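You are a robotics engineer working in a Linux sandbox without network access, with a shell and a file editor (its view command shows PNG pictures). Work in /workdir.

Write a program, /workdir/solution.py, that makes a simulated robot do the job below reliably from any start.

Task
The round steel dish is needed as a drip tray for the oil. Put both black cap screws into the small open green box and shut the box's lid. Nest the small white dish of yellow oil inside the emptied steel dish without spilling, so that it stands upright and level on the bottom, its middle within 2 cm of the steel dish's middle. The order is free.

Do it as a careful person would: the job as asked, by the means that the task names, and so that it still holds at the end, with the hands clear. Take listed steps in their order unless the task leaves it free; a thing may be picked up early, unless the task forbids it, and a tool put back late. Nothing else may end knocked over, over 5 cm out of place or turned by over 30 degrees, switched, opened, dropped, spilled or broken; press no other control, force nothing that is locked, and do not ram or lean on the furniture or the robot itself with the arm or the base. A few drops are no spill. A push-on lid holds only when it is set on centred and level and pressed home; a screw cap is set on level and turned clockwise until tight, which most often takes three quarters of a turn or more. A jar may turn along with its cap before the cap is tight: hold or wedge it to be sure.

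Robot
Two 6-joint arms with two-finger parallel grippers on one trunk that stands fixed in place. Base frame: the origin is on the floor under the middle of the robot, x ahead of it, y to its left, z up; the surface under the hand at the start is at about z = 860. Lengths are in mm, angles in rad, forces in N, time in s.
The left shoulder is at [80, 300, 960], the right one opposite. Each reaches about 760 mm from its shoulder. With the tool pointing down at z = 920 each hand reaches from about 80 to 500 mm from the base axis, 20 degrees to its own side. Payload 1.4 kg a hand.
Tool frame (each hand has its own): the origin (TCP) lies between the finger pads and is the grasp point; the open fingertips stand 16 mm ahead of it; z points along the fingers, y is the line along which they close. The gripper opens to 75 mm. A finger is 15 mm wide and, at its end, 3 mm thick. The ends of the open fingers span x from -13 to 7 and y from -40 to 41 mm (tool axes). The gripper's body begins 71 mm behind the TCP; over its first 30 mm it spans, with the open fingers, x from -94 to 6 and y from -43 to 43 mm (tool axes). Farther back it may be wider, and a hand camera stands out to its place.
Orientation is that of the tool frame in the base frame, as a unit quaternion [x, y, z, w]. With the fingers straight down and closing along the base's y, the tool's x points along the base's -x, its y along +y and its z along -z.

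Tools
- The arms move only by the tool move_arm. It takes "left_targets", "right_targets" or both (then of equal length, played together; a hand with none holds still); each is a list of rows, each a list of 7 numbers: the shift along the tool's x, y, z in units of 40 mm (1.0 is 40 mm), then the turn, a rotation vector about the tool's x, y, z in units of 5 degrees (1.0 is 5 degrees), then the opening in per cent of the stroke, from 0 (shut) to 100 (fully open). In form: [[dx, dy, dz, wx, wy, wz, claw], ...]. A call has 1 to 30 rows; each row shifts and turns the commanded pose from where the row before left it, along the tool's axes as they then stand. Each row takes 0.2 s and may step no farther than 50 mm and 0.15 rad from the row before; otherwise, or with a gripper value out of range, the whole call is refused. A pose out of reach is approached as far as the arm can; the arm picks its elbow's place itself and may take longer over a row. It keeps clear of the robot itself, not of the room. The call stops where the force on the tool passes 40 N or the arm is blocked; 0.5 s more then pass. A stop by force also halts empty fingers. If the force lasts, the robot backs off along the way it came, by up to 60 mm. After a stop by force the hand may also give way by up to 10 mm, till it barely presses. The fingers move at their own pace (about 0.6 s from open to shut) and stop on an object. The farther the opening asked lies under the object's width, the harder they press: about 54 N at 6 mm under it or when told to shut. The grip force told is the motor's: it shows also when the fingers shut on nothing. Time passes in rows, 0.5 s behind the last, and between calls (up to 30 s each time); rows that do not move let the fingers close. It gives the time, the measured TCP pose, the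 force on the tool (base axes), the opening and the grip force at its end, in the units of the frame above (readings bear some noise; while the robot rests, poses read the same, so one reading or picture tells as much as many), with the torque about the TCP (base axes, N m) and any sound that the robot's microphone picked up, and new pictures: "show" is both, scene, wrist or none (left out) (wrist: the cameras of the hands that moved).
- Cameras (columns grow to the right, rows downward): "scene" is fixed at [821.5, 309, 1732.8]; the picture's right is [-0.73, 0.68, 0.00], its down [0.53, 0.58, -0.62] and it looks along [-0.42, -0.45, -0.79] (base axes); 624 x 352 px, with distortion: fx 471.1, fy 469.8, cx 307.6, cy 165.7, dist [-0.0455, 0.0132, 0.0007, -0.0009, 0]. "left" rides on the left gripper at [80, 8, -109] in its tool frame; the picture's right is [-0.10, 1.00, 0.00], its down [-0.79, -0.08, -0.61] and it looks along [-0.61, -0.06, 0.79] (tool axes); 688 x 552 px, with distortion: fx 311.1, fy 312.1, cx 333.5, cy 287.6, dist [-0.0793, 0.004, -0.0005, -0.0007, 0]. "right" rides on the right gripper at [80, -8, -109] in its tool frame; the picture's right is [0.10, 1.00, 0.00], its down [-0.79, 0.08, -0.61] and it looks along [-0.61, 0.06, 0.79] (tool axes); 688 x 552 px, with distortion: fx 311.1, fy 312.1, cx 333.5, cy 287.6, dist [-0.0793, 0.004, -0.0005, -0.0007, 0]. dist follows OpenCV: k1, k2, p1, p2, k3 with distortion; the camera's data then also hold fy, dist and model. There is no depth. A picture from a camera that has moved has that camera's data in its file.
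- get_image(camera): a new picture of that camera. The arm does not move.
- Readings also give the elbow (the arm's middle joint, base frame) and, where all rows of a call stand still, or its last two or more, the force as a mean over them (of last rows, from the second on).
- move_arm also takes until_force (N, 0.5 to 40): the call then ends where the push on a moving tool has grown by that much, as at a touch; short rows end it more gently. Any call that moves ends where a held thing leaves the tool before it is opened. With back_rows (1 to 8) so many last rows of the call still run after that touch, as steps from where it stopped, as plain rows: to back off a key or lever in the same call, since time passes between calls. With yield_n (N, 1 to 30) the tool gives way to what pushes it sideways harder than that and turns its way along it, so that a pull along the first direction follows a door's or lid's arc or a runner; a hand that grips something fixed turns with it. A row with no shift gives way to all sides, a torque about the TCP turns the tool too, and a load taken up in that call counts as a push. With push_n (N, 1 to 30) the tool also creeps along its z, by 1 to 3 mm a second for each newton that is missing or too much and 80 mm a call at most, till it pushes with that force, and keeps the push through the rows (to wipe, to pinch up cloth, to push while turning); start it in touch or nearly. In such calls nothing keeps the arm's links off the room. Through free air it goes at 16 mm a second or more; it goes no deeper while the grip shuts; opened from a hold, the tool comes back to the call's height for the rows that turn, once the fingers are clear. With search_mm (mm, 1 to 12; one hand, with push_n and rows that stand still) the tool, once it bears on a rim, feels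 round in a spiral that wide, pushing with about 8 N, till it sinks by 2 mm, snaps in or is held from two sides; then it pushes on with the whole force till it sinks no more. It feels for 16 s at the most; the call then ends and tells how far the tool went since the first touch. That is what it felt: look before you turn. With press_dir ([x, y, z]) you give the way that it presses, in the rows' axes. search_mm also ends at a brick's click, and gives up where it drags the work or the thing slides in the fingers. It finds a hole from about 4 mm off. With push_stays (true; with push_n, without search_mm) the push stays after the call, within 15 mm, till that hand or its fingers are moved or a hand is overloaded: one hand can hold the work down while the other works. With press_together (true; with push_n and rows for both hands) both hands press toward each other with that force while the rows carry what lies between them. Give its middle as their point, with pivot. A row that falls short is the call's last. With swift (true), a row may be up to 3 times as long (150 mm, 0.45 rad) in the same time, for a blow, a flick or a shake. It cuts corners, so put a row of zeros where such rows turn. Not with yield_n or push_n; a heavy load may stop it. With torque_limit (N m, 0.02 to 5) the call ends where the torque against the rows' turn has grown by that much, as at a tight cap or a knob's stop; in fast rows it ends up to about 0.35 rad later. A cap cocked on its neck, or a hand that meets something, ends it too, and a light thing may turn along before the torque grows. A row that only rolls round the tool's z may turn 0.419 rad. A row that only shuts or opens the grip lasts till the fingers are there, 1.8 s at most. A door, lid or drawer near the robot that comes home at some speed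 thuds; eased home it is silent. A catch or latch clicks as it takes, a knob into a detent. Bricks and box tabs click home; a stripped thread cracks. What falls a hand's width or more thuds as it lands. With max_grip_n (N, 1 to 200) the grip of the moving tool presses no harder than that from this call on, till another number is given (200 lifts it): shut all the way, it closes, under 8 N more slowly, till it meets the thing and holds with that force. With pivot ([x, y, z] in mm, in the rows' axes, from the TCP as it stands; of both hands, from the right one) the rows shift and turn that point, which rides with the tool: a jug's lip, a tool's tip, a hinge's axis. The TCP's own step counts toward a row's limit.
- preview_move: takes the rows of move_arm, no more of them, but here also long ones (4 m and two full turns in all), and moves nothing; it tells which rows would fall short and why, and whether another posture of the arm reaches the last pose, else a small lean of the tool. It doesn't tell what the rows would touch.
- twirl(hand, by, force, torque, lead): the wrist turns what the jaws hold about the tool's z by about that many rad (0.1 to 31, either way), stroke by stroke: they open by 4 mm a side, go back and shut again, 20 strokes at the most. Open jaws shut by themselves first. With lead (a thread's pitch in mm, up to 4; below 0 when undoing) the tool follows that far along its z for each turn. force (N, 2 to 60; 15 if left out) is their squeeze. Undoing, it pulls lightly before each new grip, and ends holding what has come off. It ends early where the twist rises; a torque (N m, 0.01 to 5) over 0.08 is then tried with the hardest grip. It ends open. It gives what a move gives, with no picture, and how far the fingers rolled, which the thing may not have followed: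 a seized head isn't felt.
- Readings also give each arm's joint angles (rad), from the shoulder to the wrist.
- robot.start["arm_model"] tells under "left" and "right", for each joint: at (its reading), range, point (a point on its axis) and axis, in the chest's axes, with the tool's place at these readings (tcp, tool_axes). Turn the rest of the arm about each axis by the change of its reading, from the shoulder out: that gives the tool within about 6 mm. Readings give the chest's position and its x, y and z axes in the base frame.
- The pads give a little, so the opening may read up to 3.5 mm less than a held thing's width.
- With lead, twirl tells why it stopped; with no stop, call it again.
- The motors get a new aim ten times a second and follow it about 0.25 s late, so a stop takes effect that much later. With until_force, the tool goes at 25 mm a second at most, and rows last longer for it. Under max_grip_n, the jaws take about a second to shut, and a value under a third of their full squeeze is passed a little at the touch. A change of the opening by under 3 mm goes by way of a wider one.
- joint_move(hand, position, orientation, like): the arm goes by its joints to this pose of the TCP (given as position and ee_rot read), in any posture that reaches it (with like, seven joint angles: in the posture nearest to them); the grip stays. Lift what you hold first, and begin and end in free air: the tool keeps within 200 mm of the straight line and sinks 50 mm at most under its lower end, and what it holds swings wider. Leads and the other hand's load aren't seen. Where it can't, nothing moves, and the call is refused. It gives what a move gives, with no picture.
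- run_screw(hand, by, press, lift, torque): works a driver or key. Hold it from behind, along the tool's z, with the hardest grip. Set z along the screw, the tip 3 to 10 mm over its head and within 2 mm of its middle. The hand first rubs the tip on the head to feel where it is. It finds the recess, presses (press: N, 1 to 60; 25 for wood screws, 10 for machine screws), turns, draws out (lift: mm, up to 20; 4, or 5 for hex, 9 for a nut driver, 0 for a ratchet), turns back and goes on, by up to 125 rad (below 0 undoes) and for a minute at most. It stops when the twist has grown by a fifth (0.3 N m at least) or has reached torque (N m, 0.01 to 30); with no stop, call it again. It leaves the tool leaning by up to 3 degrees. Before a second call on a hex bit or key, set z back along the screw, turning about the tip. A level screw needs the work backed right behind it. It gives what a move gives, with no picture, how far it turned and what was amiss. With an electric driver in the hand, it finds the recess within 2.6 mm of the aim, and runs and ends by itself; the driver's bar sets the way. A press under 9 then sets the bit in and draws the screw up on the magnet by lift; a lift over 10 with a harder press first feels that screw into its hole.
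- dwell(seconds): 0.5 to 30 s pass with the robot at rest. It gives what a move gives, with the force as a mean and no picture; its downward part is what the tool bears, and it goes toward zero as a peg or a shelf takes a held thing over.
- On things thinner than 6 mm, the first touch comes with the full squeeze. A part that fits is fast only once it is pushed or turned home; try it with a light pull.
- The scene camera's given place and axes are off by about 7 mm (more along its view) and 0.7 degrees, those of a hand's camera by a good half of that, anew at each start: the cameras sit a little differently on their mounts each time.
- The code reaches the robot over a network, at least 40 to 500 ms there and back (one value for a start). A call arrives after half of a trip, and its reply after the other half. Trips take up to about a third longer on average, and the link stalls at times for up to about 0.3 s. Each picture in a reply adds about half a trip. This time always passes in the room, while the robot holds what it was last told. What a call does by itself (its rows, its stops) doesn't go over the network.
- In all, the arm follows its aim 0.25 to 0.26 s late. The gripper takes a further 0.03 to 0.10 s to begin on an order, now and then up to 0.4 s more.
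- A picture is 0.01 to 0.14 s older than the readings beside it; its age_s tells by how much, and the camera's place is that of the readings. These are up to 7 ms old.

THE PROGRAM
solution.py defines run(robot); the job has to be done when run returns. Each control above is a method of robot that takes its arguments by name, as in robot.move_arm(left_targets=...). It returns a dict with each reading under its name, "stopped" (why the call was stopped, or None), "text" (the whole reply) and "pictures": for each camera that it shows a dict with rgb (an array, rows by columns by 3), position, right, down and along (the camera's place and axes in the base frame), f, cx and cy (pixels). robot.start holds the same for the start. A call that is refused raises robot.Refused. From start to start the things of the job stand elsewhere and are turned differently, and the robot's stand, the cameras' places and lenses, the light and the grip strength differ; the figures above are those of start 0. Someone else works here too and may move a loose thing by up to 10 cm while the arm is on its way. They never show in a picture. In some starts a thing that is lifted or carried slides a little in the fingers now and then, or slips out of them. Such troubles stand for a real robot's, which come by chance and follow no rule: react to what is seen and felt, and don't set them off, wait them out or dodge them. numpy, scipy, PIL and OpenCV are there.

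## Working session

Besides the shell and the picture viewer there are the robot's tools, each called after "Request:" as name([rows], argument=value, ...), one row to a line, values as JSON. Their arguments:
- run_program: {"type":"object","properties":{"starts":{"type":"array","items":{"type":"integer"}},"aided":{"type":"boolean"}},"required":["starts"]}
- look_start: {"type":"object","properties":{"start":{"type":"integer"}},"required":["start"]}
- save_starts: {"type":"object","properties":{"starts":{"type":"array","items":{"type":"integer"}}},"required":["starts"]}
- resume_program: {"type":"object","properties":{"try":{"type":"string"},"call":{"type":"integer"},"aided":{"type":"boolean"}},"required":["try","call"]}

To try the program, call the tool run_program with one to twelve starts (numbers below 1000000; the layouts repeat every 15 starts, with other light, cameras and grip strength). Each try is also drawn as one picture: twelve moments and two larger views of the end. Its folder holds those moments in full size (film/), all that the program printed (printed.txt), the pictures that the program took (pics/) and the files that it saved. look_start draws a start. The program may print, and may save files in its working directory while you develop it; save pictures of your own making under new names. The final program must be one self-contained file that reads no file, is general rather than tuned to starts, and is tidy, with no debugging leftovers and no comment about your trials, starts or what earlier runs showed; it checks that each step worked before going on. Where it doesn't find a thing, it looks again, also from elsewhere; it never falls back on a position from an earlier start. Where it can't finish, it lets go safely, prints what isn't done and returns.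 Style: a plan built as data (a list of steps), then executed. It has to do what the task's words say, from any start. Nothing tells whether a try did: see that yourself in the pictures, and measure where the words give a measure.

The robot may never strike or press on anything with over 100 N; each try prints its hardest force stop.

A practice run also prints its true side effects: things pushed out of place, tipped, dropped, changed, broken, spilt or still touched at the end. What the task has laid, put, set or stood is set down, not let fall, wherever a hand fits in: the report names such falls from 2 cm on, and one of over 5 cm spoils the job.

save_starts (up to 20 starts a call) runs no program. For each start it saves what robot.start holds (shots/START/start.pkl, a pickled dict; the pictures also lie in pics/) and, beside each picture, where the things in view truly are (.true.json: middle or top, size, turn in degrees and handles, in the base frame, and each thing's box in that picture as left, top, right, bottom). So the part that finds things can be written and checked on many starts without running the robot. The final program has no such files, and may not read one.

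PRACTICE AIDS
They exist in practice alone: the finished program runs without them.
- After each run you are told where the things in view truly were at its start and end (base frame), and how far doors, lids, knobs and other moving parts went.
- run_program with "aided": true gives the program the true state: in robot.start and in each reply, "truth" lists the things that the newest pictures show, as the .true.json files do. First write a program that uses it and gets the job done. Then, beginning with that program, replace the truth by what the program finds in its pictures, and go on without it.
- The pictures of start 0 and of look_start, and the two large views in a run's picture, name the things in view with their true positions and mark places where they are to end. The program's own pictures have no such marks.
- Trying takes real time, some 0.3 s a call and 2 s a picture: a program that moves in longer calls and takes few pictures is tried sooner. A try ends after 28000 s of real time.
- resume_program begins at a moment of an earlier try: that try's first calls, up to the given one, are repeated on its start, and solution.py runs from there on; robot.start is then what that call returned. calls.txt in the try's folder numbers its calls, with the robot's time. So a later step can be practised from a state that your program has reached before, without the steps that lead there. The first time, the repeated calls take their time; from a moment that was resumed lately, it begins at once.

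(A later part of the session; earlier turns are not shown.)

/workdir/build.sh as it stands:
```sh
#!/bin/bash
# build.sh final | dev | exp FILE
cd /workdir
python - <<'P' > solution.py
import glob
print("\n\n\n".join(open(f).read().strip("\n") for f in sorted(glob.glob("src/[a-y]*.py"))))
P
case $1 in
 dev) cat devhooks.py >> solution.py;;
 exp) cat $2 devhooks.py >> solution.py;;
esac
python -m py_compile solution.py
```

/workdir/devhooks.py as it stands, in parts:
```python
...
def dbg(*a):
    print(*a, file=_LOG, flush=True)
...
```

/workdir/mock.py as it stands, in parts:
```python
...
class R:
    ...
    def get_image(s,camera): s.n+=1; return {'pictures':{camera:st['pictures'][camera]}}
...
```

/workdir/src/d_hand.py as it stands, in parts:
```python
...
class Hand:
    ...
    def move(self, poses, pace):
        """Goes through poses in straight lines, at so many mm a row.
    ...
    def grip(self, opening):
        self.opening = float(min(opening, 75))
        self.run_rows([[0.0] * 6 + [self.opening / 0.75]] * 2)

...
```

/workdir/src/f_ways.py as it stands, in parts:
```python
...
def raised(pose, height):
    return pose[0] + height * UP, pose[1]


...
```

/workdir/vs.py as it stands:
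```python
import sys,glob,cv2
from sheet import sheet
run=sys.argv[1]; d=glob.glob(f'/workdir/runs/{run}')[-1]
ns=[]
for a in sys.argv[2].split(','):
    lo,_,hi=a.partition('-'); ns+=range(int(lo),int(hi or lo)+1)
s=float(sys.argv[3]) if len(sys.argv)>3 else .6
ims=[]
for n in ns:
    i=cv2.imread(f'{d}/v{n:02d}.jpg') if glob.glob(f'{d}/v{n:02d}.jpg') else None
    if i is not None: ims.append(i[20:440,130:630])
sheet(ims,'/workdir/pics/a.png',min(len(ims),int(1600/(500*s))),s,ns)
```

View /workdir/runs/031_start234/film.png

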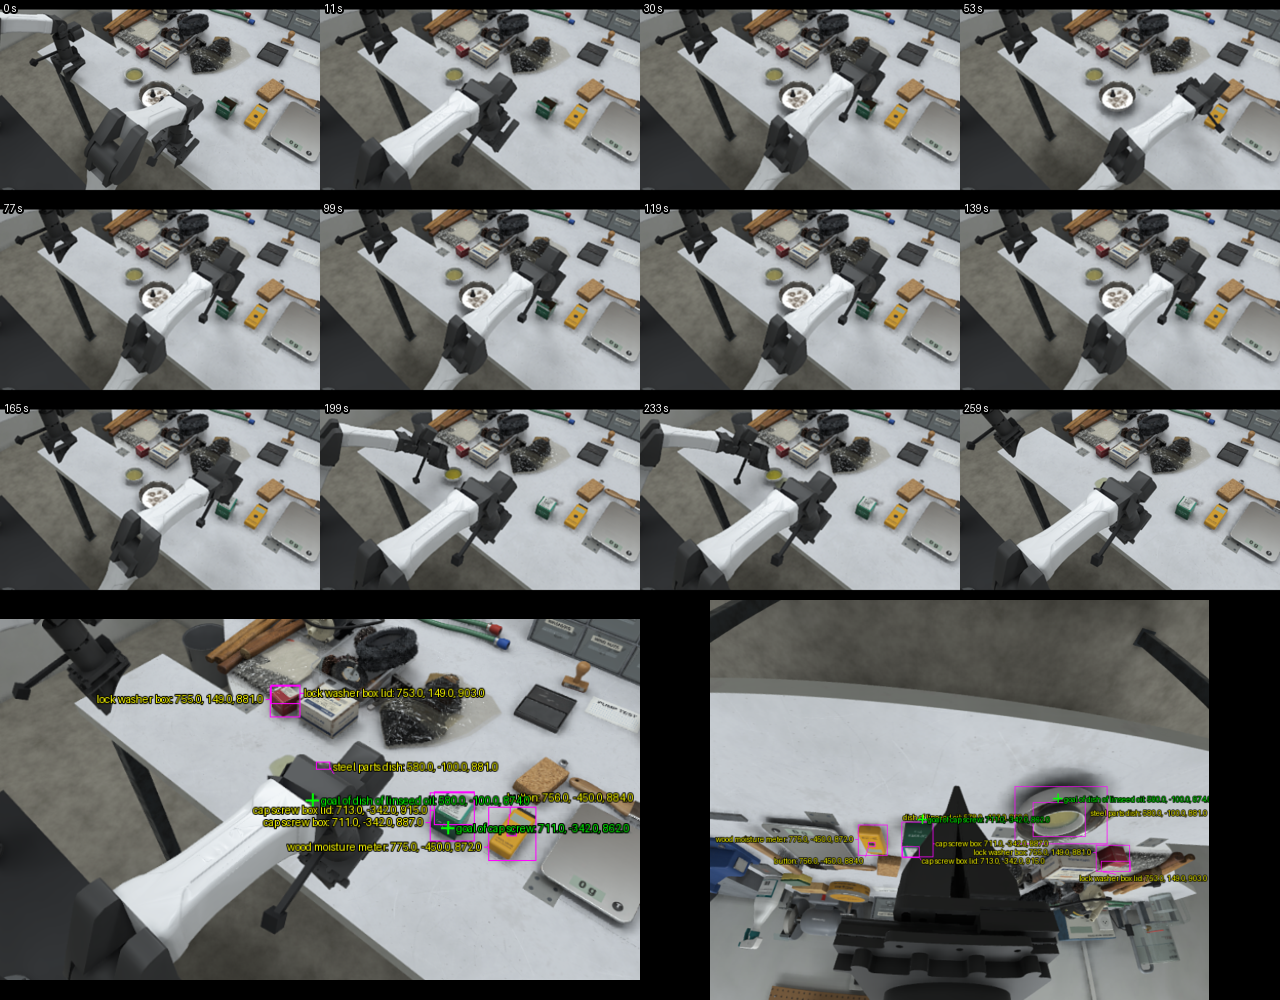

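```bash
cd /workdir && sed -n 100,112p runs/031_start234/calls.txt | cut -c1-250; echo; sed -n '/===== pick_bowl/,$p' runs/017_start9/dbg.txt | cut -c1-170 | head -45; echo; ls runs/031_start234 runs/031_start234/film | tr '\n' ' '; echo; sed -n 74,92p runs/026_start204/calls.txt | cut -c1-200
```

```text
100 193.3 s move_arm
101 195.0 s move_arm
102 196.2 s move_arm
103 197.6 s move_arm
104 198.6 s move_arm
105 199.8 s move_arm
106 201.1 s move_arm
107 203.3 s move_arm
108 206.4 s move_arm
109 206.4 s get_image
110 209.6 s move_arm
111 209.7 s get_image
112 212.7 s move_arm

===== pick_bowl
#70 t143.1 l 18r 387.8mm -> [545.6 -65.3 994.7] F [-6.5  5.3 -2.5] w 25.8 
  v16 find_steel lv [4.3 1.5] -9.0 n [ 578.6 -107.3] [] m0.75/240
#72 t146.7 l 8r 136.7mm -> [ 564.4   66.8 1002.8] F [ 7.  -2.9  1.9] w 25.8 
  v17 find_bowl lv [3.3 1.8] -7.7 n [611.8  58.8] [] m0.95/213
  bowl_pinch [601.4 100.9 891.1] tilt 48 q [-19.  51.  70.  23.   3. -25.] open 26.0 
#74 t150.3 l 11r 104.4mm -> [600.5  99.4 929.6] F [ 0.7 -0.9  1.5] w 25.8 
  v18 find_bowl lv [3.6 1.8] -10.7 n [614.5  58.2] [] m0.97/193
#76 t152.0 l 2r 5.8mm -> [602.1  99.8 929. ] F [-5.4  1.8  0.1] w 25.8 
#77 t153.2 l 2r 3.7mm -> [604.8 100.3 932. ] F [ 1.5 -0.4  0.4] w 25.8 
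#78 t154.7 l 4r 20.3mm -> [604.5 100.3 917.2] F [-0.6  0.6  1.2] w 25.8 
#79 t156.2 l 4r 14.2mm -> [603.7 100.7 902.1] F [ 0.1 -0.7  0.7] w 25.8 
   TRUE dish of linseed oil [609.0, 62.0, 877.0] 5.0 4 
#80 t157.6 l 2r 0.0mm -> [603.4 100.6 900.2] F [-3.5  1.7  0.4] w 7.0 
===== seat_bowl
   TRUE dish of linseed oil [604.0, 65.0, 925.0] 5.0 3 
#81 t160.5 l 11r 80.0mm -> [599.5 103.5 950.6] F [ 0.4 -0.6 -3.7] w 7.0 
   TRUE dish of linseed oil [601.0, 40.0, 875.0] 10.0 0 
#82 t163.4 l 16r 173.1mm -> [584.2   8.9 966.7] F [ 4.2 -2.1  1.2] w 0.0 stopped in row 11 (left hand): the held thing left the tool; the commanded pose is now the measur
!!!!! nest_bowl: the bowl slipped out of the fingers
===== regroup
===== pick_bowl
#83 t166.5 l 12r 102.1mm -> [ 544.6  -74.4 1014.3] F [-5.   4.5 -2.1] w 26.0 
  v19 find_steel lv [4.1 0.4] -10.9 n [ 578.8 -108.6] [] m0.80/240
#85 t169.7 l 6r 71.5mm -> [ 559.2   -7.  1002. ] F [-3.7  2.7 -2.6] w 26.0 
  v20 find_bowl lv [4.2 1.1] -10.4 n [598.7  36.6] [] m0.63/240
  bowl_pinch [595.8  79.9 891.1] tilt 48 q [-20.  50.  68.  24.  -4. -18.] open 26.0 
#87 t173.7 l 11r 125.3mm -> [597.2  80.6 937.5] F [ 1.3 -1.1  2.3] w 26.0 
  v21 find_bowl NONE
#89 t176.9 l 8r 86.4mm -> [ 557.7   56.2 1004.9] F [-1.6  1.7 -0.5] w 26.0 
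  v22 find_bowl lv [3.4 1.8] -6.5 n [603.3  35.3] [] m0.71/211
#91 t180.1 l 8r 94.5mm -> [601.3  79.6 928.6] F [-3.2 -0.4  1.5] w 26.0 
  v23 find_bowl NONE
#93 t183.2 l 8r 88.9mm -> [ 562.2   54.7 1000.8] F [-1.5  1.6 -1. ] w 26.0 
  v24 find_bowl lv [3.3 2. ] -6.1 n [602.7  34.7] [] m0.72/212
#95 t186.4 l 9r 88.2mm -> [601.9  78.7 930. ] F [ 2.1 -0.1  1.9] w 26.0 
#96 t188.1 l 5r 19.0mm -> [599.7  79.3 912.1] F [ 0.3 -0.7  2.7] w 26.0 
#97 t189.6 l 4r 13.9mm -> [598.8  79.9 896.6] F [0.2 0.5 2.7] w 26.0 
#98 t190.8 l 2r 5.2mm -> [598.5  76.3 895.1] F [2.4 0.6 0.4] w 26.0 
#99 t192.1 l 2r 13.2mm -> [600.3  78.5 895.8] F [ 3.6 -1.4 -0.4] w 26.0 
   TRUE dish of linseed oil [601.0, 44.0, 876.0] 7.0 3 
#100 t193.4 l 2r 0.0mm -> [600.3  78.3 895.8] F [ 1.9 -0.1  0.1] w 10.4 
!!!!! nest_bowl: the fingers did not get the bowl's wall
===== regroup
   TRUE dish of linseed oil [601.0, 43.0, 875.0] 9.0 0 

runs/031_start234: calls.txt dbg.txt film film.png pics printed.txt solution.py v00.jpg v01.jpg v01.pkl v02.jpg v02.pkl v03.jpg v03.pkl v04.jpg v04.pkl v05.jpg v05.pkl v06.jpg v06.pkl v07.jpg v07.pkl v08.jpg v08.pkl v09.jpg v09.pkl v10.jpg v10.pkl v11.jpg v11.pkl v12.jpg v12.pkl v13.jpg v13.pkl v14.jpg v14.pkl v15.jpg v15.pkl v16.jpg v16.pkl v17.jpg v17.pkl v18.jpg v18.pkl v19.jpg v19.pkl v20.jpg v20.pkl v21.jpg v21.pkl v22.jpg v22.pkl v23.jpg v23.pkl v24.jpg v24.pkl v25.jpg v25.pkl v26.jpg v26.pkl v27.jpg v27.pkl v28.jpg v28.pkl v29.jpg v29.pkl v30.jpg v30.pkl v31.jpg v31.pkl v32.jpg v32.pkl v33.jpg v33.pkl  runs/031_start234/film: 00_0s.png 01_11s.png 02_30s.png 03_53s.png 04_77s.png 05_99s.png 06_119s.png 07_139s.png 08_165s.png 09_199s.png 10_233s.png 11_259s.png 
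74 137.0 s get_image
75 139.8 s move_arm
76 139.9 s get_image
77 142.8 s move_arm
78 143.9 s move_arm
79 145.3 s move_arm
80 146.4 s move_arm
81 147.8 s move_arm
82 148.8 s move_arm
83 149.7 s move_arm
84 151.0 s move_arm
85 153.3 s move_arm
86 154.2 s move_arm
87 157.4 s move_arm
88 157.4 s get_image
89 160.0 s move_arm
90 160.0 s get_image
91 162.6 s move_arm
92 162.7 s get_image
```

```bash
cd /workdir && cat > e13.py <<'P'

# experiment: watch the held bowl while the hand stands, then rises in small steps
def run(robot):
    hand = Hand(robot, 'left'); hand.opening = 0.0
    hand.level = np.array([np.radians(4.1), np.radians(1.9), -11.5])
    def see(tag):
        r = robot.get_image(camera='left'); b = [t for t in r['truth'] if t['name'] == 'dish of linseed oil']
        cv2.imwrite(f'q{tag}.png', r['pictures']['left']['rgb'][..., ::-1])
        dbg('SEE', tag, r['time_s'], r['left_position'], 'w', r['left_grip_width'], 'g', r['left_gripper_force'], [(x['centre'], x['yaw'], x['tilt']) for x in b])
    see('a0')
    for i in range(4):
        hand.grip(0); see(f'a{i+1}')
    for i in range(12):
        hand.move([raised(hand.pose, 5)], 5); see(f'b{i:02d}')
P
./build.sh exp e13.py
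```

```text
(no output)
```

Request:
resume_program(try="031_start234", call=106, aided=true)

```text
start 234: the program crashed; ended at 202 s after 4 calls; force stops 0; side effects: oil dish is still touched; picture: runs/032_start234/film.png
truly, at the start (base frame, mm): cap screw middle [580.0, -75.0, 890.0], turned -90.0 degrees; cap screw box top [713.0, -343.0, 862.0], turned -89.0 degrees; cap screw middle [580.0, -125.0, 890.0], turned -90.0 degrees; cap screw box lid middle [670.0, -343.0, 941.0], turned to 120.0 degrees (shut 0.0, open 150.0); dish of linseed oil middle [610.0, 62.0, 875.0], turned 6.0 degrees; parts dish top [580.0, -100.0, 874.0], turned -90.0 degrees; steel parts dish middle [580.0, -100.0, 881.0], turned -90.0 degrees; cap screw box middle [713.0, -343.0, 887.0], turned -89.0 degrees; lock washer box lid middle [753.0, 149.0, 903.0], turned to -0.0 degrees (shut 0.0, open 150.0); button middle [756.0, -450.0, 884.0], slid to -0.0 (shut 0.0, open 2.0); lock washer box middle [755.0, 149.0, 881.0], turned -100.0 degrees; wood moisture meter middle [775.0, -450.0, 872.0], turned -90.0 degrees
truly, at the end (base frame, mm): cap screw box top [711.0, -342.0, 862.0], turned -87.0 degrees; cap screw box lid middle [713.0, -342.0, 915.0], turned to -0.0 degrees (shut 0.0, open 150.0); dish of linseed oil middle [607.0, 33.0, 892.0], turned 10.0 degrees; parts dish top [580.0, -100.0, 874.0], turned -90.0 degrees; lock washer box lid middle [753.0, 149.0, 903.0], turned to -0.0 degrees (shut 0.0, open 150.0); lock washer box middle [755.0, 149.0, 881.0], turned -100.0 degrees; steel parts dish middle [580.0, -100.0, 881.0], turned -90.0 degrees; taper plug box middle [793.0, 44.0, 887.0], turned -91.0 degrees; taper plug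 box lid middle [795.0, 44.0, 914.0], turned to -0.0 degrees (shut 0.0, open 150.0); rusty cup brush middle [904.0, 148.0, 898.0], turned 160.0 degrees; stripping disc middle [928.0, 77.0, 905.0], turned -91.0 degrees; screw bag middle [901.0, 267.0, 871.0], turned -90.0 degrees; clamp lever middle [919.0, -20.0, 869.0], turned to -0.0 degrees (shut 0.0, open 40.0); clamp arm middle [924.0, -22.0, 894.0], turned to -0.0 degrees (shut 0.0, open 90.0); old file handle middle [949.0, 25.0, 878.0], turned -89.0 degrees; cap screw box middle [711.0, -342.0, 887.0], turned -87.0 degrees
truly, parts that move: cap screw box lid turns from 0 (shut) to 150 (open) degrees: 120 at the start, -0 to 133.1 on the way, -0 at the end; lock washer box lid turns from 0 (shut) to 150 (open) degrees: -0 at the start, -0 to -0 on the way, -0 at the end; button slides from 0 (shut) to 2 (open) mm: -0 at the start, -0 to -0 on the way, -0 at the end; parts scale tare button slides from 0 (shut) to 2 (open) mm: -0 at the start, -0 to -0 on the way, -0 at the end; taper plug box lid turns from 0 (shut) to 150 (open) degrees: -0 at the start, -0 to -0 on the way, -0 at the end; clamp arm turns from 0 (shut) to 90 (open) degrees: -0 at the start, -0 to -0 on the way, -0 at the end; clamp lever turns from 0 (shut) to 40 (open) degrees: -0 at the start, -0 to -0 on the way, -0 at the end
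Traceback (most recent call last):
  File "solution.py", line 1422, in run
    try: _run(_Robot(robot))
         ~~~~^^^^^^^^^^^^^^^
  File "solution.py", line 1324, in run
    see('a0')
    ~~~^^^^^^
  File "solution.py", line 1323, in see
    dbg('SEE', tag, r['time_s'], r['left_position'], 'w', r['left_grip_width'], 'g', r['left_gripper_force'], [(x['centre'], x['yaw'], x['tilt']) for x in b])
                    ~^^^^^^^^^^
KeyError: 'time_s'
```

```bash
cd /workdir && sed -i "s/dbg('SEE', tag, r\['time_s'\], r\['left_position'\], 'w', r\['left_grip_width'\], 'g', r\['left_gripper_force'\],/dbg('SEE', tag, *[hand.reading.get(k) for k in ('time_s', 'left_position', 'left_grip_width', 'left_gripper_force')],/" e13.py && grep SEE e13.py && ./build.sh exp e13.py
```

```text
        dbg('SEE', tag, *[hand.reading.get(k) for k in ('time_s', 'left_position', 'left_grip_width', 'left_gripper_force')], [(x['centre'], x['yaw'], x['tilt']) for x in b])
```

Request:
resume_program(try="031_start234", call=106, aided=true)

```text
start 234: the program crashed; ended at 219 s after 31 calls; force stops 0; side effects: spilled 7 ml or g; something was spilt; dish of linseed oil was let fall 2 cm into its place; picture: runs/033_start234/film.png
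truly, at the start (base frame, mm): cap screw middle [580.0, -75.0, 890.0], turned -90.0 degrees; cap screw box top [713.0, -343.0, 862.0], turned -89.0 degrees; cap screw middle [580.0, -125.0, 890.0], turned -90.0 degrees; cap screw box lid middle [670.0, -343.0, 941.0], turned to 120.0 degrees (shut 0.0, open 150.0); dish of linseed oil middle [610.0, 62.0, 875.0], turned 6.0 degrees; parts dish top [580.0, -100.0, 874.0], turned -90.0 degrees; steel parts dish middle [580.0, -100.0, 881.0], turned -90.0 degrees; cap screw box middle [713.0, -343.0, 887.0], turned -89.0 degrees; lock washer box lid middle [753.0, 149.0, 903.0], turned to -0.0 degrees (shut 0.0, open 150.0); button middle [756.0, -450.0, 884.0], slid to -0.0 (shut 0.0, open 2.0); lock washer box middle [755.0, 149.0, 881.0], turned -100.0 degrees; wood moisture meter middle [775.0, -450.0, 872.0], turned -90.0 degrees
truly, at the end (base frame, mm): cap screw box top [711.0, -342.0, 862.0], turned -87.0 degrees; cap screw box lid middle [713.0, -342.0, 915.0], turned to -0.0 degrees (shut 0.0, open 150.0); dish of linseed oil middle [608.0, 56.0, 875.0], turned 14.0 degrees; parts dish top [580.0, -100.0, 874.0], turned -90.0 degrees; lock washer box lid middle [753.0, 149.0, 903.0], turned to -0.0 degrees (shut 0.0, open 150.0); lock washer box middle [755.0, 149.0, 881.0], turned -100.0 degrees; steel parts dish middle [580.0, -100.0, 881.0], turned -90.0 degrees; taper plug box lid middle [795.0, 44.0, 914.0], turned to -0.0 degrees (shut 0.0, open 150.0); taper plug box middle [793.0, 44.0, 887.0], turned -91.0 degrees; rusty cup brush middle [904.0, 148.0, 898.0], turned 160.0 degrees; stripping disc middle [928.0, 77.0, 905.0], turned -91.0 degrees; screw bag middle [901.0, 267.0, 871.0], turned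 -90.0 degrees; clamp lever middle [919.0, -20.0, 869.0], turned to -0.0 degrees (shut 0.0, open 40.0); clamp arm middle [924.0, -22.0, 894.0], turned to -0.0 degrees (shut 0.0, open 90.0); old file handle middle [949.0, 25.0, 878.0], turned -89.0 degrees; cap screw box middle [711.0, -342.0, 887.0], turned -87.0 degrees
truly, parts that move: cap screw box lid turns from 0 (shut) to 150 (open) degrees: 120 at the start, -0 to 120 on the way, -0 at the end; lock washer box lid turns from 0 (shut) to 150 (open) degrees: -0 at the start, -0 to -0 on the way, -0 at the end; button slides from 0 (shut) to 2 (open) mm: -0 at the start, -0 to -0 on the way, -0 at the end; taper plug box lid turns from 0 (shut) to 150 (open) degrees: -0 at the start, -0 to -0 on the way, -0 at the end; clamp lever turns from 0 (shut) to 40 (open) degrees: -0 at the start, -0 to -0 on the way, -0 at the end; clamp arm turns from 0 (shut) to 90 (open) degrees: -0 at the start, -0 to -0 on the way, -0 at the end
Traceback (most recent call last):
  File "solution.py", line 1422, in run
    try: _run(_Robot(robot))
         ~~~~^^^^^^^^^^^^^^^
  File "solution.py", line 1328, in run
    hand.move([raised(hand.pose, 5)], 5); see(f'b{i:02d}')
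    ~~~~~~~~~^^^^^^^^^^^^^^^^^^^^^^^^^^^
  File "solution.py", line 694, in move
    self.run_rows([[*(axes.T @ (goal - position) / 40).tolist(),
    ~~~~~~~~~~~~~^^^^^^^^^^^^^^^^^^^^^^^^^^^^^^^^^^^^^^^^^^^^^^^
  File "solution.py", line 671, in run_rows
    raise Miss(f"the {self.side} arm was stopped: {self.reading['stopped']}")
<run_path>.Miss: the left arm was stopped: stopped in row 2 (left hand): the held thing left the tool; the commanded pose is now the measured one
```

```bash
cd /workdir && grep -E "SEE|stopped" runs/033_start234/dbg.txt | cut -c1-200
```

```text
SEE a0 201.1 [601.3, 67.6, 922.9] 3.8 55.0 [([607.0, 33.0, 892.0], 10.0, 2)]
SEE a1 202.8 [601.4, 67.7, 922.7] 3.8 54.9 [([607.0, 33.0, 892.0], 10.0, 2)]
SEE a2 204.0 [601.4, 67.7, 922.7] 3.8 54.8 [([607.0, 33.0, 892.0], 10.0, 2)]
SEE a3 205.2 [601.4, 67.6, 922.7] 3.8 54.9 [([607.0, 33.0, 892.0], 10.0, 2)]
SEE a4 206.3 [601.4, 67.6, 922.7] 3.8 54.8 [([607.0, 33.0, 892.0], 10.0, 2)]
SEE b00 207.6 [600.7, 67.9, 925.8] 3.8 55.2 [([606.0, 33.0, 894.0], 10.0, 2)]
SEE b01 209.0 [601.1, 68.4, 927.0] 3.8 55.2 [([606.0, 33.0, 895.0], 10.0, 2)]
SEE b02 210.3 [600.1, 68.0, 927.7] 3.8 55.0 [([606.0, 33.0, 896.0], 10.0, 2)]
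SEE b03 211.7 [600.1, 68.7, 929.4] 3.8 55.1 [([606.0, 34.0, 898.0], 11.0, 1)]
SEE b04 213.0 [599.7, 69.5, 930.4] 3.8 55.0 [([605.0, 34.0, 898.0], 11.0, 1)]
SEE b05 214.3 [599.9, 68.9, 934.4] 3.8 54.5 [([605.0, 34.0, 902.0], 11.0, 1)]
SEE b06 215.5 [599.0, 69.3, 936.1] 3.8 55.2 [([604.0, 34.0, 904.0], 11.0, 2)]
SEE b07 216.8 [599.1, 69.5, 939.9] 3.8 54.7 [([604.0, 34.0, 907.0], 11.0, 2)]
SEE b08 218.2 [598.5, 69.4, 944.2] 6.7 0.1 [([608.0, 56.0, 875.0], 14.0, 0)]
#28 t219.4 l 2r 4.7mm -> [600.1  69.3 952.9] F [-0.8  0.4  1.1] w 0.0 stopped in row 2 (left hand): the held thing left the tool; the commanded pose is now the measured one
    raise Miss(f"the {self.side} arm was stopped: {self.reading['stopped']}")
<run_path>.Miss: the left arm was stopped: stopped in row 2 (left hand): the held thing left the tool; the commanded pose is now the measured one
```

```bash
cd /workdir && awk '/===== seat_screw/{n++} n>=1' runs/031_start214/dbg.txt | sed -n '1,/lid_stroke/p' | cut -c1-190
```

```text
===== seat_screw
   TRUE cap screw [641.0, -199.0, 978.0] -108.0 4 
#12 t23.6 r 13r 195.9mm -> [ 637.5 -198.5  999.4] F [-11.3  -1.4  -5.6] w 11.2 
  v3 find_box lv [-0.8  2.6] -7.5 n [ 686.7 -191.3] [113.2 120. ] m0.94/225
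  screw_seat [ 690.3 -195.3  906.2] tilt 46 q [ 11.  32.  31.  45.  -1. -18.] open 0.0 fall 9.3
   TRUE cap screw [682.0, -194.0, 945.0] -96.0 15 
#14 t27.8 r 9r 44.2mm -> [ 677.2 -190.7  969.5] F [8.5 1.8 0.5] w 11.2 
  v4 find_box lv [-0.7  3. ] -10.3 n [ 686.  -189.6] [112.9 120.4] m0.97/253
   TRUE cap screw [684.0, -193.0, 949.0] -96.0 15 
#16 t29.2 r 1r 4.9mm -> [ 678.1 -189.2  973. ] F [7.1 1.2 2. ] w 11.2 
   TRUE cap screw [684.0, -191.0, 925.0] -96.0 15 
#17 t30.5 r 3r 24.8mm -> [ 678.  -187.3  948.4] F [ 1.6  0.2 -0.8] w 11.2 
   TRUE cap screw [697.0, -194.0, 892.0] -96.0 16 
#18 t33.4 r 11r 49.2mm -> [ 691.8 -193.7  914.8] F [10.2  2.5  0.6] w 11.2 
   TRUE cap screw [699.0, -196.0, 878.0] -94.0 0 
   TRUE cap screw box [684.0, -192.0, 887.0] 113.0 0 
   TRUE cap screw box lid [723.0, -175.0, 941.0]   120.0
#19 t34.8 r 2r 0.0mm -> [ 690.6 -193.4  912.5] F [ 0.8  0.7 -0.6] w 19.2 
#20 t37.9 r 12r 65.0mm -> [ 678.2 -188.1  983.5] F [-13.6  -3.8  -4.6] w 19.2 
#21 t40.2 r 8r 53.6mm -> [ 644.9 -197.8 1008.2] F [7.9 1.5 1.2] w 19.2 
  v5 find_box lv [-0.8  2.9] -9.0 n [ 686.  -192.2] [113.  121.9] m0.96/264
  v5 find_screws NONE
  v5 find_screws NONE
===== find_loose_screw
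#23 t44.1 r 10r 208.5mm -> [ 540.2  -15.7 1003.5] F [ 0.3 -0.1 -0.2] w 36.2 
  v6 find_steel lv [-2.   2.3] -5.2 n [582.6   7.4] [] m0.77/240
  v6 find_screws lv [-2.   2.3] -4.5 n [583.1  33. ] [] m0.99/58 on_head
  v6 find_screws NONE
===== pick_screw
  screw_grasp [576.8  28.9 907.6] tilt 43 q [32. 38. 39. 45. -0.  0.] open 36 
#25 t48.7 r 8r 77.8mm -> [574.5  26.9 951.1] F [-7.9 -5.1 -1.6] w 36.2 
  v7 find_steel lv [-2.2  2.3] -7.8 n [580.7   8.7] [] m0.73/240
  v7 find_screws lv [-2.2  2.3] -6.1 n [582.  35.] [] m0.91/90 on_head
  v7 find_screws NONE
#27 t51.7 r 2r 7.8mm -> [575.5  30.1 958.4] F [-12.2  -8.3  -3.4] w 36.2 
#28 t53.4 r 5r 33.3mm -> [576.7  31.6 924.6] F [1.6 1.  1.9] w 36.2 
#29 t54.5 r 2r 11.8mm -> [574.   30.8 910.1] F [7.2 3.2 1.4] w 36.2 
#30 t55.6 r 2r 19.4mm -> [575.7  29.6 912.2] F [ 0.2  0.4 -1.5] w 36.2 
   TRUE cap screw [580.0, 27.0, 891.0] -90.0 1 
#31 t56.9 r 2r 0.0mm -> [576.8  30.  914.3] F [ 0.  -0.4  0.8] w 11.1 
   TRUE cap screw [579.0, 26.0, 910.0] -90.0 1 
#32 t58.4 r 4r 19.2mm -> [576.3  29.  933.1] F [-4.3 -1.9 -3.4] w 11.1 
===== seat_screw
   TRUE cap screw [643.0, -203.0, 979.0] -113.0 3 
#33 t62.1 r 15r 243.4mm -> [ 640.7 -202.5  999.5] F [-10.3  -2.   -4.6] w 11.1 
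  v8 find_box lv [-0.9  2.9] -7.7 n [ 685.2 -191.2] [113.1 121.5] m0.93/237
  screw_seat [ 679.1 -188.1  909.9] tilt 49 q [  7.  36.  39.  40.  15. -13.] open 0.0 fall 13.5
   TRUE cap screw [680.0, -192.0, 964.0] -96.0 7 
#35 t66.3 r 9r 39.1mm -> [ 675.7 -194.7  986. ] F [1.2 0.3 1. ] w 11.1 
  v9 find_box lv [-0.4  2.9] -9.4 n [ 685.3 -192.1] [113.  120.4] m0.95/257
   TRUE cap screw [680.0, -193.0, 949.0] -96.0 6 
#37 t68.2 r 3r 19.8mm -> [ 676.2 -196.   970.7] F [-5.7  0.1 -0.8] w 11.1 
   TRUE cap screw [680.0, -193.0, 920.0] -96.0 5 
#38 t69.7 r 4r 12.4mm -> [ 676.1 -195.3  942.6] F [11.   1.7  1.3] w 11.1 
   TRUE cap screw [694.0, -187.0, 909.0] -95.0 9 
   TRUE cap screw [710.0, -195.0, 878.0] -90.0 0 
   TRUE cap screw box [692.0, -192.0, 887.0] 117.0 0 
   TRUE cap screw box lid [731.0, -172.0, 941.0]   120.0
#39 t72.4 r 9r 40.3mm -> [ 688.5 -187.1  930.3] F [10.7  0.8  4.5] w 11.1 
   TRUE cap screw [693.0, -187.0, 908.0] -95.0 8 
   TRUE cap screw [710.0, -195.0, 878.0] -90.0 1 
   TRUE cap screw box lid [730.0, -172.0, 941.0]   120.0
#40 t73.7 r 3r 13.2mm -> [ 687.3 -187.   929.5] F [8.1 1.  2.5] w 11.1 
   TRUE cap screw [673.0, -190.0, 888.0] -96.0 3 
   TRUE cap screw [699.0, -203.0, 888.0] -95.0 14 
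   TRUE cap screw box [681.0, -199.0, 894.0] 112.0 15 
   TRUE cap screw box lid [707.0, -187.0, 956.0]   120.8
#41 t74.9 r 2r 9.9mm -> [ 669.3 -189.6  908. ] F [-13.6  -2.1  -0.7] w 11.1 
   TRUE cap screw [667.0, -191.0, 881.0] -96.0 13 
   TRUE cap screw [696.0, -207.0, 886.0] -96.0 13 
   TRUE cap screw box [679.0, -198.0, 893.0] 108.0 13 
   TRUE cap screw box lid [708.0, -189.0, 954.0]   120.9
#42 t76.1 r 2r 0.0mm -> [ 670.8 -189.9  909.4] F [-0.8 -1.4  1.2] w 19.2 
   TRUE cap screw [666.0, -190.0, 878.0] -91.0 0 
   TRUE cap screw [696.0, -203.0, 878.0] -92.0 0 
   TRUE cap screw box [681.0, -195.0, 887.0] 113.0 0 
   TRUE cap screw box lid [722.0, -178.0, 940.0]   121.4
#43 t79.2 r 11r 66.3mm -> [ 671.4 -198.   966. ] F [ 1.1 -0.7 -0.4] w 19.1 
#44 t81.5 r 8r 58.8mm -> [ 639.5 -199.3 1001. ] F [-2.8 -0.9 -4. ] w 19.1 
  v10 find_box lv [-0.7  2.8] -8.5 n [ 683.4 -191.9] [113.1 122.5] m0.96/244
  v10 find_screws NONE
  v10 find_screws NONE
  v11 find_box lv [-0.7  2.8] -8.4 n [ 683.3 -192. ] [113.1 122.8] m0.95/250
#47 t84.1 r 2r 0.0mm -> [ 639.5 -199.3 1004.6] F [-2.8 -0.4 -2.5] w 0.0 
  lid_stroke [ 663.9 -165.9  955.4] tilt 86 q [ 27.  37.  66. -23. -50. -56.] open 0.0 
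```

```bash
cd /workdir && awk '/===== seat_screw/{n++} n>=1' runs/031_start234/dbg.txt | sed -n '1,/===== find_loose/p' | cut -c1-170 | grep -v "box lid"; python vs.py '031_start234' 4-12
```

```text
===== seat_screw
   TRUE cap screw [680.0, -336.0, 986.0] -112.0 17 
#17 t30.1 r 17r 246.5mm -> [ 675.5 -338.2 1013.6] F [-12.7   1.3  -5.5] w 11.0 
  v4 find_box lv [-0.5  3.9] -10.4 n [ 713.4 -345.1] [269.8 119.2] m0.96/179
  screw_seat [ 710.9 -364.4  936.8] tilt 54 q [-12.  26.  16.  58.  39. -72.] open 0.0 fall 40.9
   TRUE cap screw [717.0, -355.0, 936.0] -47.0 34 
   TRUE cap screw box [712.0, -343.0, 887.0] -92.0 0 
#19 t37.2 r 23r 40.1mm -> [ 713.8 -361.8  981.5] F [-13.3   3.1  -3.1] w 11.0 
   TRUE cap screw [716.0, -355.0, 936.0] -47.0 34 
   TRUE cap screw box [712.0, -343.0, 887.0] -93.0 0 
  v5 find_box lv [1.2 5.5] -30.4 n [ 719.3 -345.6] [266.6 121.3] m0.93/280
   TRUE cap screw [718.0, -358.0, 969.0] -47.0 37 
#21 t38.8 r 3r 28.5mm -> [ 710.  -362.9  995.8] F [-7.4  1.3 -3.5] w 11.0 
   TRUE cap screw [720.0, -359.0, 962.0] -47.0 37 
#22 t39.8 r 2r 15.0mm -> [ 712.7 -363.4  988.5] F [-8.1  1.8 -2.8] w 11.0 
  v6 find_box NONE
  v6 find_box NONE
   TRUE cap screw [681.0, -344.0, 999.0] -112.0 20 
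#24 t47.8 r 25r 62.9mm -> [ 674.8 -343.1 1028.3] F [12.5 -1.5  3.9] w 11.0 
  v7 find_box lv [-0.6  3.9] -12.8 n [ 711.6 -342.7] [266.9 120.9] m0.89/171
   TRUE cap screw [719.0, -357.0, 950.0] -48.0 35 
#26 t53.1 r 21r 67.6mm -> [ 712.6 -361.2  988.4] F [-13.6   4.   -3. ] w 11.0 
   TRUE cap screw [719.0, -357.0, 948.0] -47.0 35 
  v8 find_box lv [0.7 4.1] -24.8 n [ 717.3 -343.5] [267.2 113.9] m0.82/257
   TRUE cap screw [716.0, -359.0, 952.0] -47.0 34 
#28 t54.2 r 1r 4.0mm -> [ 707.2 -361.9  977.6] F [-3.3  1.1 -1.4] w 11.0 
   TRUE cap screw [718.0, -359.0, 973.0] -47.0 37 
#29 t55.2 r 2r 20.1mm -> [ 708.9 -361.8  999.3] F [-5.9  1.3 -2.8] w 11.0 
  v9 find_box NONE
  v9 find_box NONE
   TRUE cap screw [679.0, -342.0, 1001.0] -111.0 19 
#31 t62.5 r 23r 34.5mm -> [ 672.6 -340.  1028.3] F [-14.1  -0.1  -5.7] w 11.0 
   TRUE cap screw [678.0, -342.0, 1000.0] -111.0 19 
  v10 find_box lv [-0.5  3.8] -11.3 n [ 711.9 -342.2] [266.9 121. ] m0.90/177
   TRUE cap screw [715.0, -356.0, 936.0] -47.0 34 
#33 t67.9 r 22r 58.5mm -> [ 706.3 -359.7  963.8] F [-10.3   2.3  -3.4] w 11.0 
  v11 find_box lv [0.9 3.2] -12.6 n [ 713.1 -342.2] [266.5 121.4] m0.93/274
   TRUE cap screw [716.0, -359.0, 951.0] -47.0 35 
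#35 t69.3 r 2r 14.0mm -> [ 709.3 -361.8  981.6] F [-4.9  0.2 -2.7] w 11.0 
   TRUE cap screw [717.0, -359.0, 950.0] -47.0 35 
#36 t70.1 r 1r 2.7mm -> [ 709.4 -361.9  976.3] F [ 3.9 -1.   0.7] w 11.0 
   TRUE cap screw [725.0, -361.0, 939.0] -47.0 36 
#37 t71.7 r 5r 12.8mm -> [ 713.6 -363.   960.8] F [ 9.2 -2.5  2.4] w 11.0 
!!!!! stow_screw: the screw came down on the box's rim
===== regroup
===== seat_screw
   TRUE cap screw [674.0, -341.0, 988.0] -111.0 16 
#38 t77.2 r 24r 54.8mm -> [ 669.6 -340.  1015.4] F [ 4.7 -1.8  1.3] w 11.0 
  v12 find_box lv [-0.5  3.5] -10.7 n [ 712.7 -342.8] [266.  121.6] m0.93/175
  screw_seat [ 709.6 -316.6  927.6] tilt 69 q [  9.  25.  24.  43. -57.  56.] open 0.0 fall 34.7
   TRUE cap screw [719.0, -333.0, 943.0] -168.0 41 
#40 t84.2 r 24r 47.6mm -> [ 708.5 -323.6  967.5] F [5.7 1.7 2.3] w 11.0 
  v13 find_box lv [-1.9  4.6] -11.8 n [ 710.3 -344.5] [266.8 121. ] m0.85/281
   TRUE cap screw [716.0, -331.0, 943.0] -168.0 40 
#42 t85.8 r 3r 18.5mm -> [ 705.5 -323.6  968.2] F [9.1 1.6 0. ] w 11.0 
   TRUE cap screw [718.0, -331.0, 945.0] -169.0 41 
#43 t86.8 r 2r 6.0mm -> [ 706.3 -323.9  969.9] F [-2.  -0.3 -2.7] w 11.0 
   TRUE cap screw [718.0, -332.0, 919.0] -169.0 41 
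#44 t88.2 r 4r 41.8mm -> [ 706.5 -325.1  943.4] F [-12.1  -3.   -1.6] w 11.0 
   TRUE cap screw [720.0, -328.0, 921.0] -169.0 41 
#45 t90.0 r 6r 11.9mm -> [ 708.8 -317.7  944.3] F [-0.4 -0.2  1.7] w 11.0 
   TRUE cap screw [719.0, -328.0, 914.0] -169.0 41 
#46 t90.7 r 1r 3.1mm -> [ 707.2 -317.9  937.1] F [-9.5 -2.7 -1.3] w 11.0 
   TRUE cap screw [726.0, -337.0, 878.0] -166.0 0 
   TRUE cap screw box [712.0, -342.0, 887.0] -89.0 0 
#47 t91.9 r 2r 0.0mm -> [ 707.3 -317.9  937.5] F [-0.7 -0.6  0.5] w 19.0 
#48 t94.1 r 8r 37.4mm -> [ 706.5 -324.9  976.9] F [-6.1 -0.9 -0.6] w 19.0 
#49 t98.5 r 19r 51.5mm -> [ 665.3 -340.9 1019. ] F [-8.8  0.4 -3.8] w 19.0 
  v14 find_box lv [-0.6  4. ] -9.5 n [ 711.7 -345.6] [270.2 121.1] m0.95/172
  v14 find_screws NONE
  v14 find_screws NONE
===== find_loose_screw
```

View /workdir/pics/a.png

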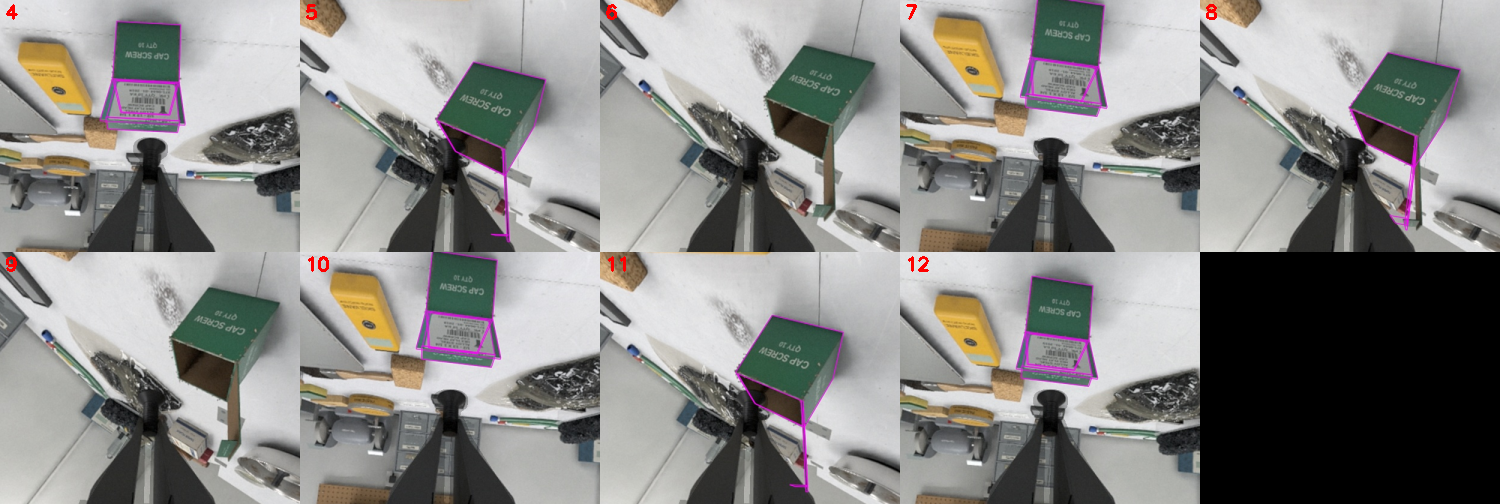

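```bash
cd /workdir && cat > e14.py <<'P'

# experiment: is the arm at rest?
def run(robot):
    for i in range(4):
        r = robot.get_image(camera='right')
        dbg('PIC', r['pictures']['right']['position'], r['pictures']['right'].get('age_s'), list(r.keys()), [t['centre'] for t in r['truth'] if t['name'] == 'cap screw'])
        r = robot.dwell(seconds=0.5)
        dbg('SEE', r['time_s'], r['right_position'], r['right_ft_force'], r['right_joint angles'])
_run0 = run
def run(robot):
    dbg('START', robot.start['time_s'], robot.start['right_position'], robot.start['right_joint angles'], robot.start['text'][:600]); _run0(robot)
P
./build.sh exp e14.py
```

```text
(no output)
```

Request:
resume_program(try="031_start234", call=19, aided=true)

```text
start 234: the program ran to its end; ended at 43 s after 11 calls; force stops 0; side effects: cap screw is still touched; picture: runs/034_start234/film.png
truly, at the start (base frame, mm): cap screw middle [580.0, -75.0, 890.0], turned -90.0 degrees; cap screw box top [713.0, -343.0, 862.0], turned -89.0 degrees; cap screw middle [580.0, -125.0, 890.0], turned -90.0 degrees; cap screw box lid middle [670.0, -343.0, 941.0], turned to 120.0 degrees (shut 0.0, open 150.0); dish of linseed oil middle [610.0, 62.0, 875.0], turned 6.0 degrees; parts dish top [580.0, -100.0, 874.0], turned -90.0 degrees; steel parts dish middle [580.0, -100.0, 881.0], turned -90.0 degrees; cap screw box middle [713.0, -343.0, 887.0], turned -89.0 degrees; lock washer box lid middle [753.0, 149.0, 903.0], turned to -0.0 degrees (shut 0.0, open 150.0); button middle [756.0, -450.0, 884.0], slid to -0.0 (shut 0.0, open 2.0); lock washer box middle [755.0, 149.0, 881.0], turned -100.0 degrees; wood moisture meter middle [775.0, -450.0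, 872.0], turned -90.0 degrees
truly, at the end (base frame, mm): cap screw middle [580.0, -75.0, 890.0], turned -90.0 degrees; cap screw box top [712.0, -343.0, 862.0], turned -93.0 degrees; cap screw middle [720.0, -356.0, 951.0], turned -47.0 degrees; cap screw box lid middle [668.0, -341.0, 941.0], turned to 121.4 degrees (shut 0.0, open 150.0); dish of linseed oil middle [610.0, 62.0, 875.0], turned 6.0 degrees; parts dish top [580.0, -100.0, 874.0], turned -90.0 degrees; cap screw box middle [712.0, -343.0, 887.0], turned -93.0 degrees; button middle [756.0, -450.0, 884.0], slid to -0.0 (shut 0.0, open 2.0); wood moisture meter middle [775.0, -450.0, 872.0], turned -90.0 degrees; sanding block middle [930.0, -435.0, 875.0], turned -10.0 degrees; parts scale middle [825.0, -610.0, 869.0], turned -90.0 degrees; steel parts dish middle [580.0, -100.0, 881.0], turned -90.0 degrees; parts scale tare button middle [739.0, -665.0, 879.0], slid to -0.0 (shut 0.0, open 2.0); nut middle [1022.0, -450.0, 864.0], turned -70.0 degrees; pellet bag middle [971.0, -158.0, 885.0], turned -90.0 degrees; oiling brush middle [985.0, -595.0, 868.0], turned -88.0 degrees
truly, parts that move: cap screw box lid turns from 0 (shut) to 150 (open) degrees: 120 at the start, 120 to 121.4 on the way, 121.4 at the end; lock washer box lid turns from 0 (shut) to 150 (open) degrees: -0 at the start, -0 to -0 on the way, -0 at the end; button slides from 0 (shut) to 2 (open) mm: -0 at the start, -0 to -0 on the way, -0 at the end; parts scale tare button slides from 0 (shut) to 2 (open) mm: -0 at the start, -0 to -0 on the way, -0 at the end; taper plug box lid turns from 0 (shut) to 150 (open) degrees: -0 at the start, -0 to -0 on the way, -0 at the end; clamp arm turns from 0 (shut) to 90 (open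) degrees: -0 at the start, -0 to -0 on the way, -0 at the end; clamp lever turns from 0 (shut) to 40 (open) degrees: -0 at the start, -0 to -0 on the way, -0 at the end
```

```bash
cd /workdir && cut -c1-700 runs/034_start234/dbg.txt | grep -v TRUE | head -40
```

```text
START 37.2 [713.9, -361.8, 981.4] [-0.211, 1.072, 0.0, 0.492, 0.761, 0.862, -1.243] time_s: 37.2
left_position: [397.6, 299.2, 1000.6]
left_ee_rot: [0.004, 1.0, 0.002, 0.027]
left_ft_force: [-0.6, -0.4, -1.8]
left_ft_torque: [0.0, -0.08, 0.01]
left_grip_width: 74.9
left_gripper_force: 0.0
left_joint angles: [0.005, 0.386, 0.0, 1.272, 1.429, 1.574, -0.003]
left_elbow: [179.0, 299.0, 1205.1]
right_position: [713.9, -361.8, 981.4]
right_ee_rot: [-0.544, 0.682, -0.009, 0.489]
right_ft_force: [-13.9, 3.3, -3.8]
right_ft_torque: [0.07, -0.1, 0.0]
right_grip_width: 11.0
right_gripper_force: 55.0
right_joint angles: [-0.211, 1.072, 0.0, 0.492, 0.761, 0.862, -1.243]
right_elbow: [306.
PIC [ 647.6 -481.1  979.6] 0.032 ['stopped', 'text', 'taken', 'truth', 'pictures'] [[580.0, -75.0, 890.0], [717.0, -355.0, 939.0]]
SEE 38.9 [711.9, -361.6, 975.8] [-11.6, 1.8, -2.8] [-0.211, 1.08, 0.0, 0.487, 0.778, 0.862, -1.241]
PIC [ 649.2 -481.9  984.9] 0.029 ['stopped', 'text', 'taken', 'truth', 'pictures'] [[580.0, -75.0, 890.0], [720.0, -355.0, 950.0]]
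SEE 40.1 [712.0, -361.6, 975.9] [-9.9, 2.8, -3.0] [-0.211, 1.08, 0.0, 0.487, 0.778, 0.862, -1.241]
PIC [ 649.3 -481.9  985. ] 0.025 ['stopped', 'text', 'taken', 'truth', 'pictures'] [[580.0, -75.0, 890.0], [720.0, -355.0, 950.0]]
SEE 41.4 [712.0, -361.6, 976.0] [-9.2, 3.9, -2.6] [-0.211, 1.08, 0.0, 0.487, 0.778, 0.862, -1.241]
PIC [ 649.3 -482.   985.1] 0.045 ['stopped', 'text', 'taken', 'truth', 'pictures'] [[580.0, -75.0, 890.0], [720.0, -356.0, 951.0]]
SEE 42.6 [712.1, -361.7, 976.1] [-10.4, 3.1, -2.9] [-0.211, 1.08, 0.0, 0.485, 0.778, 0.862, -1.241]
```

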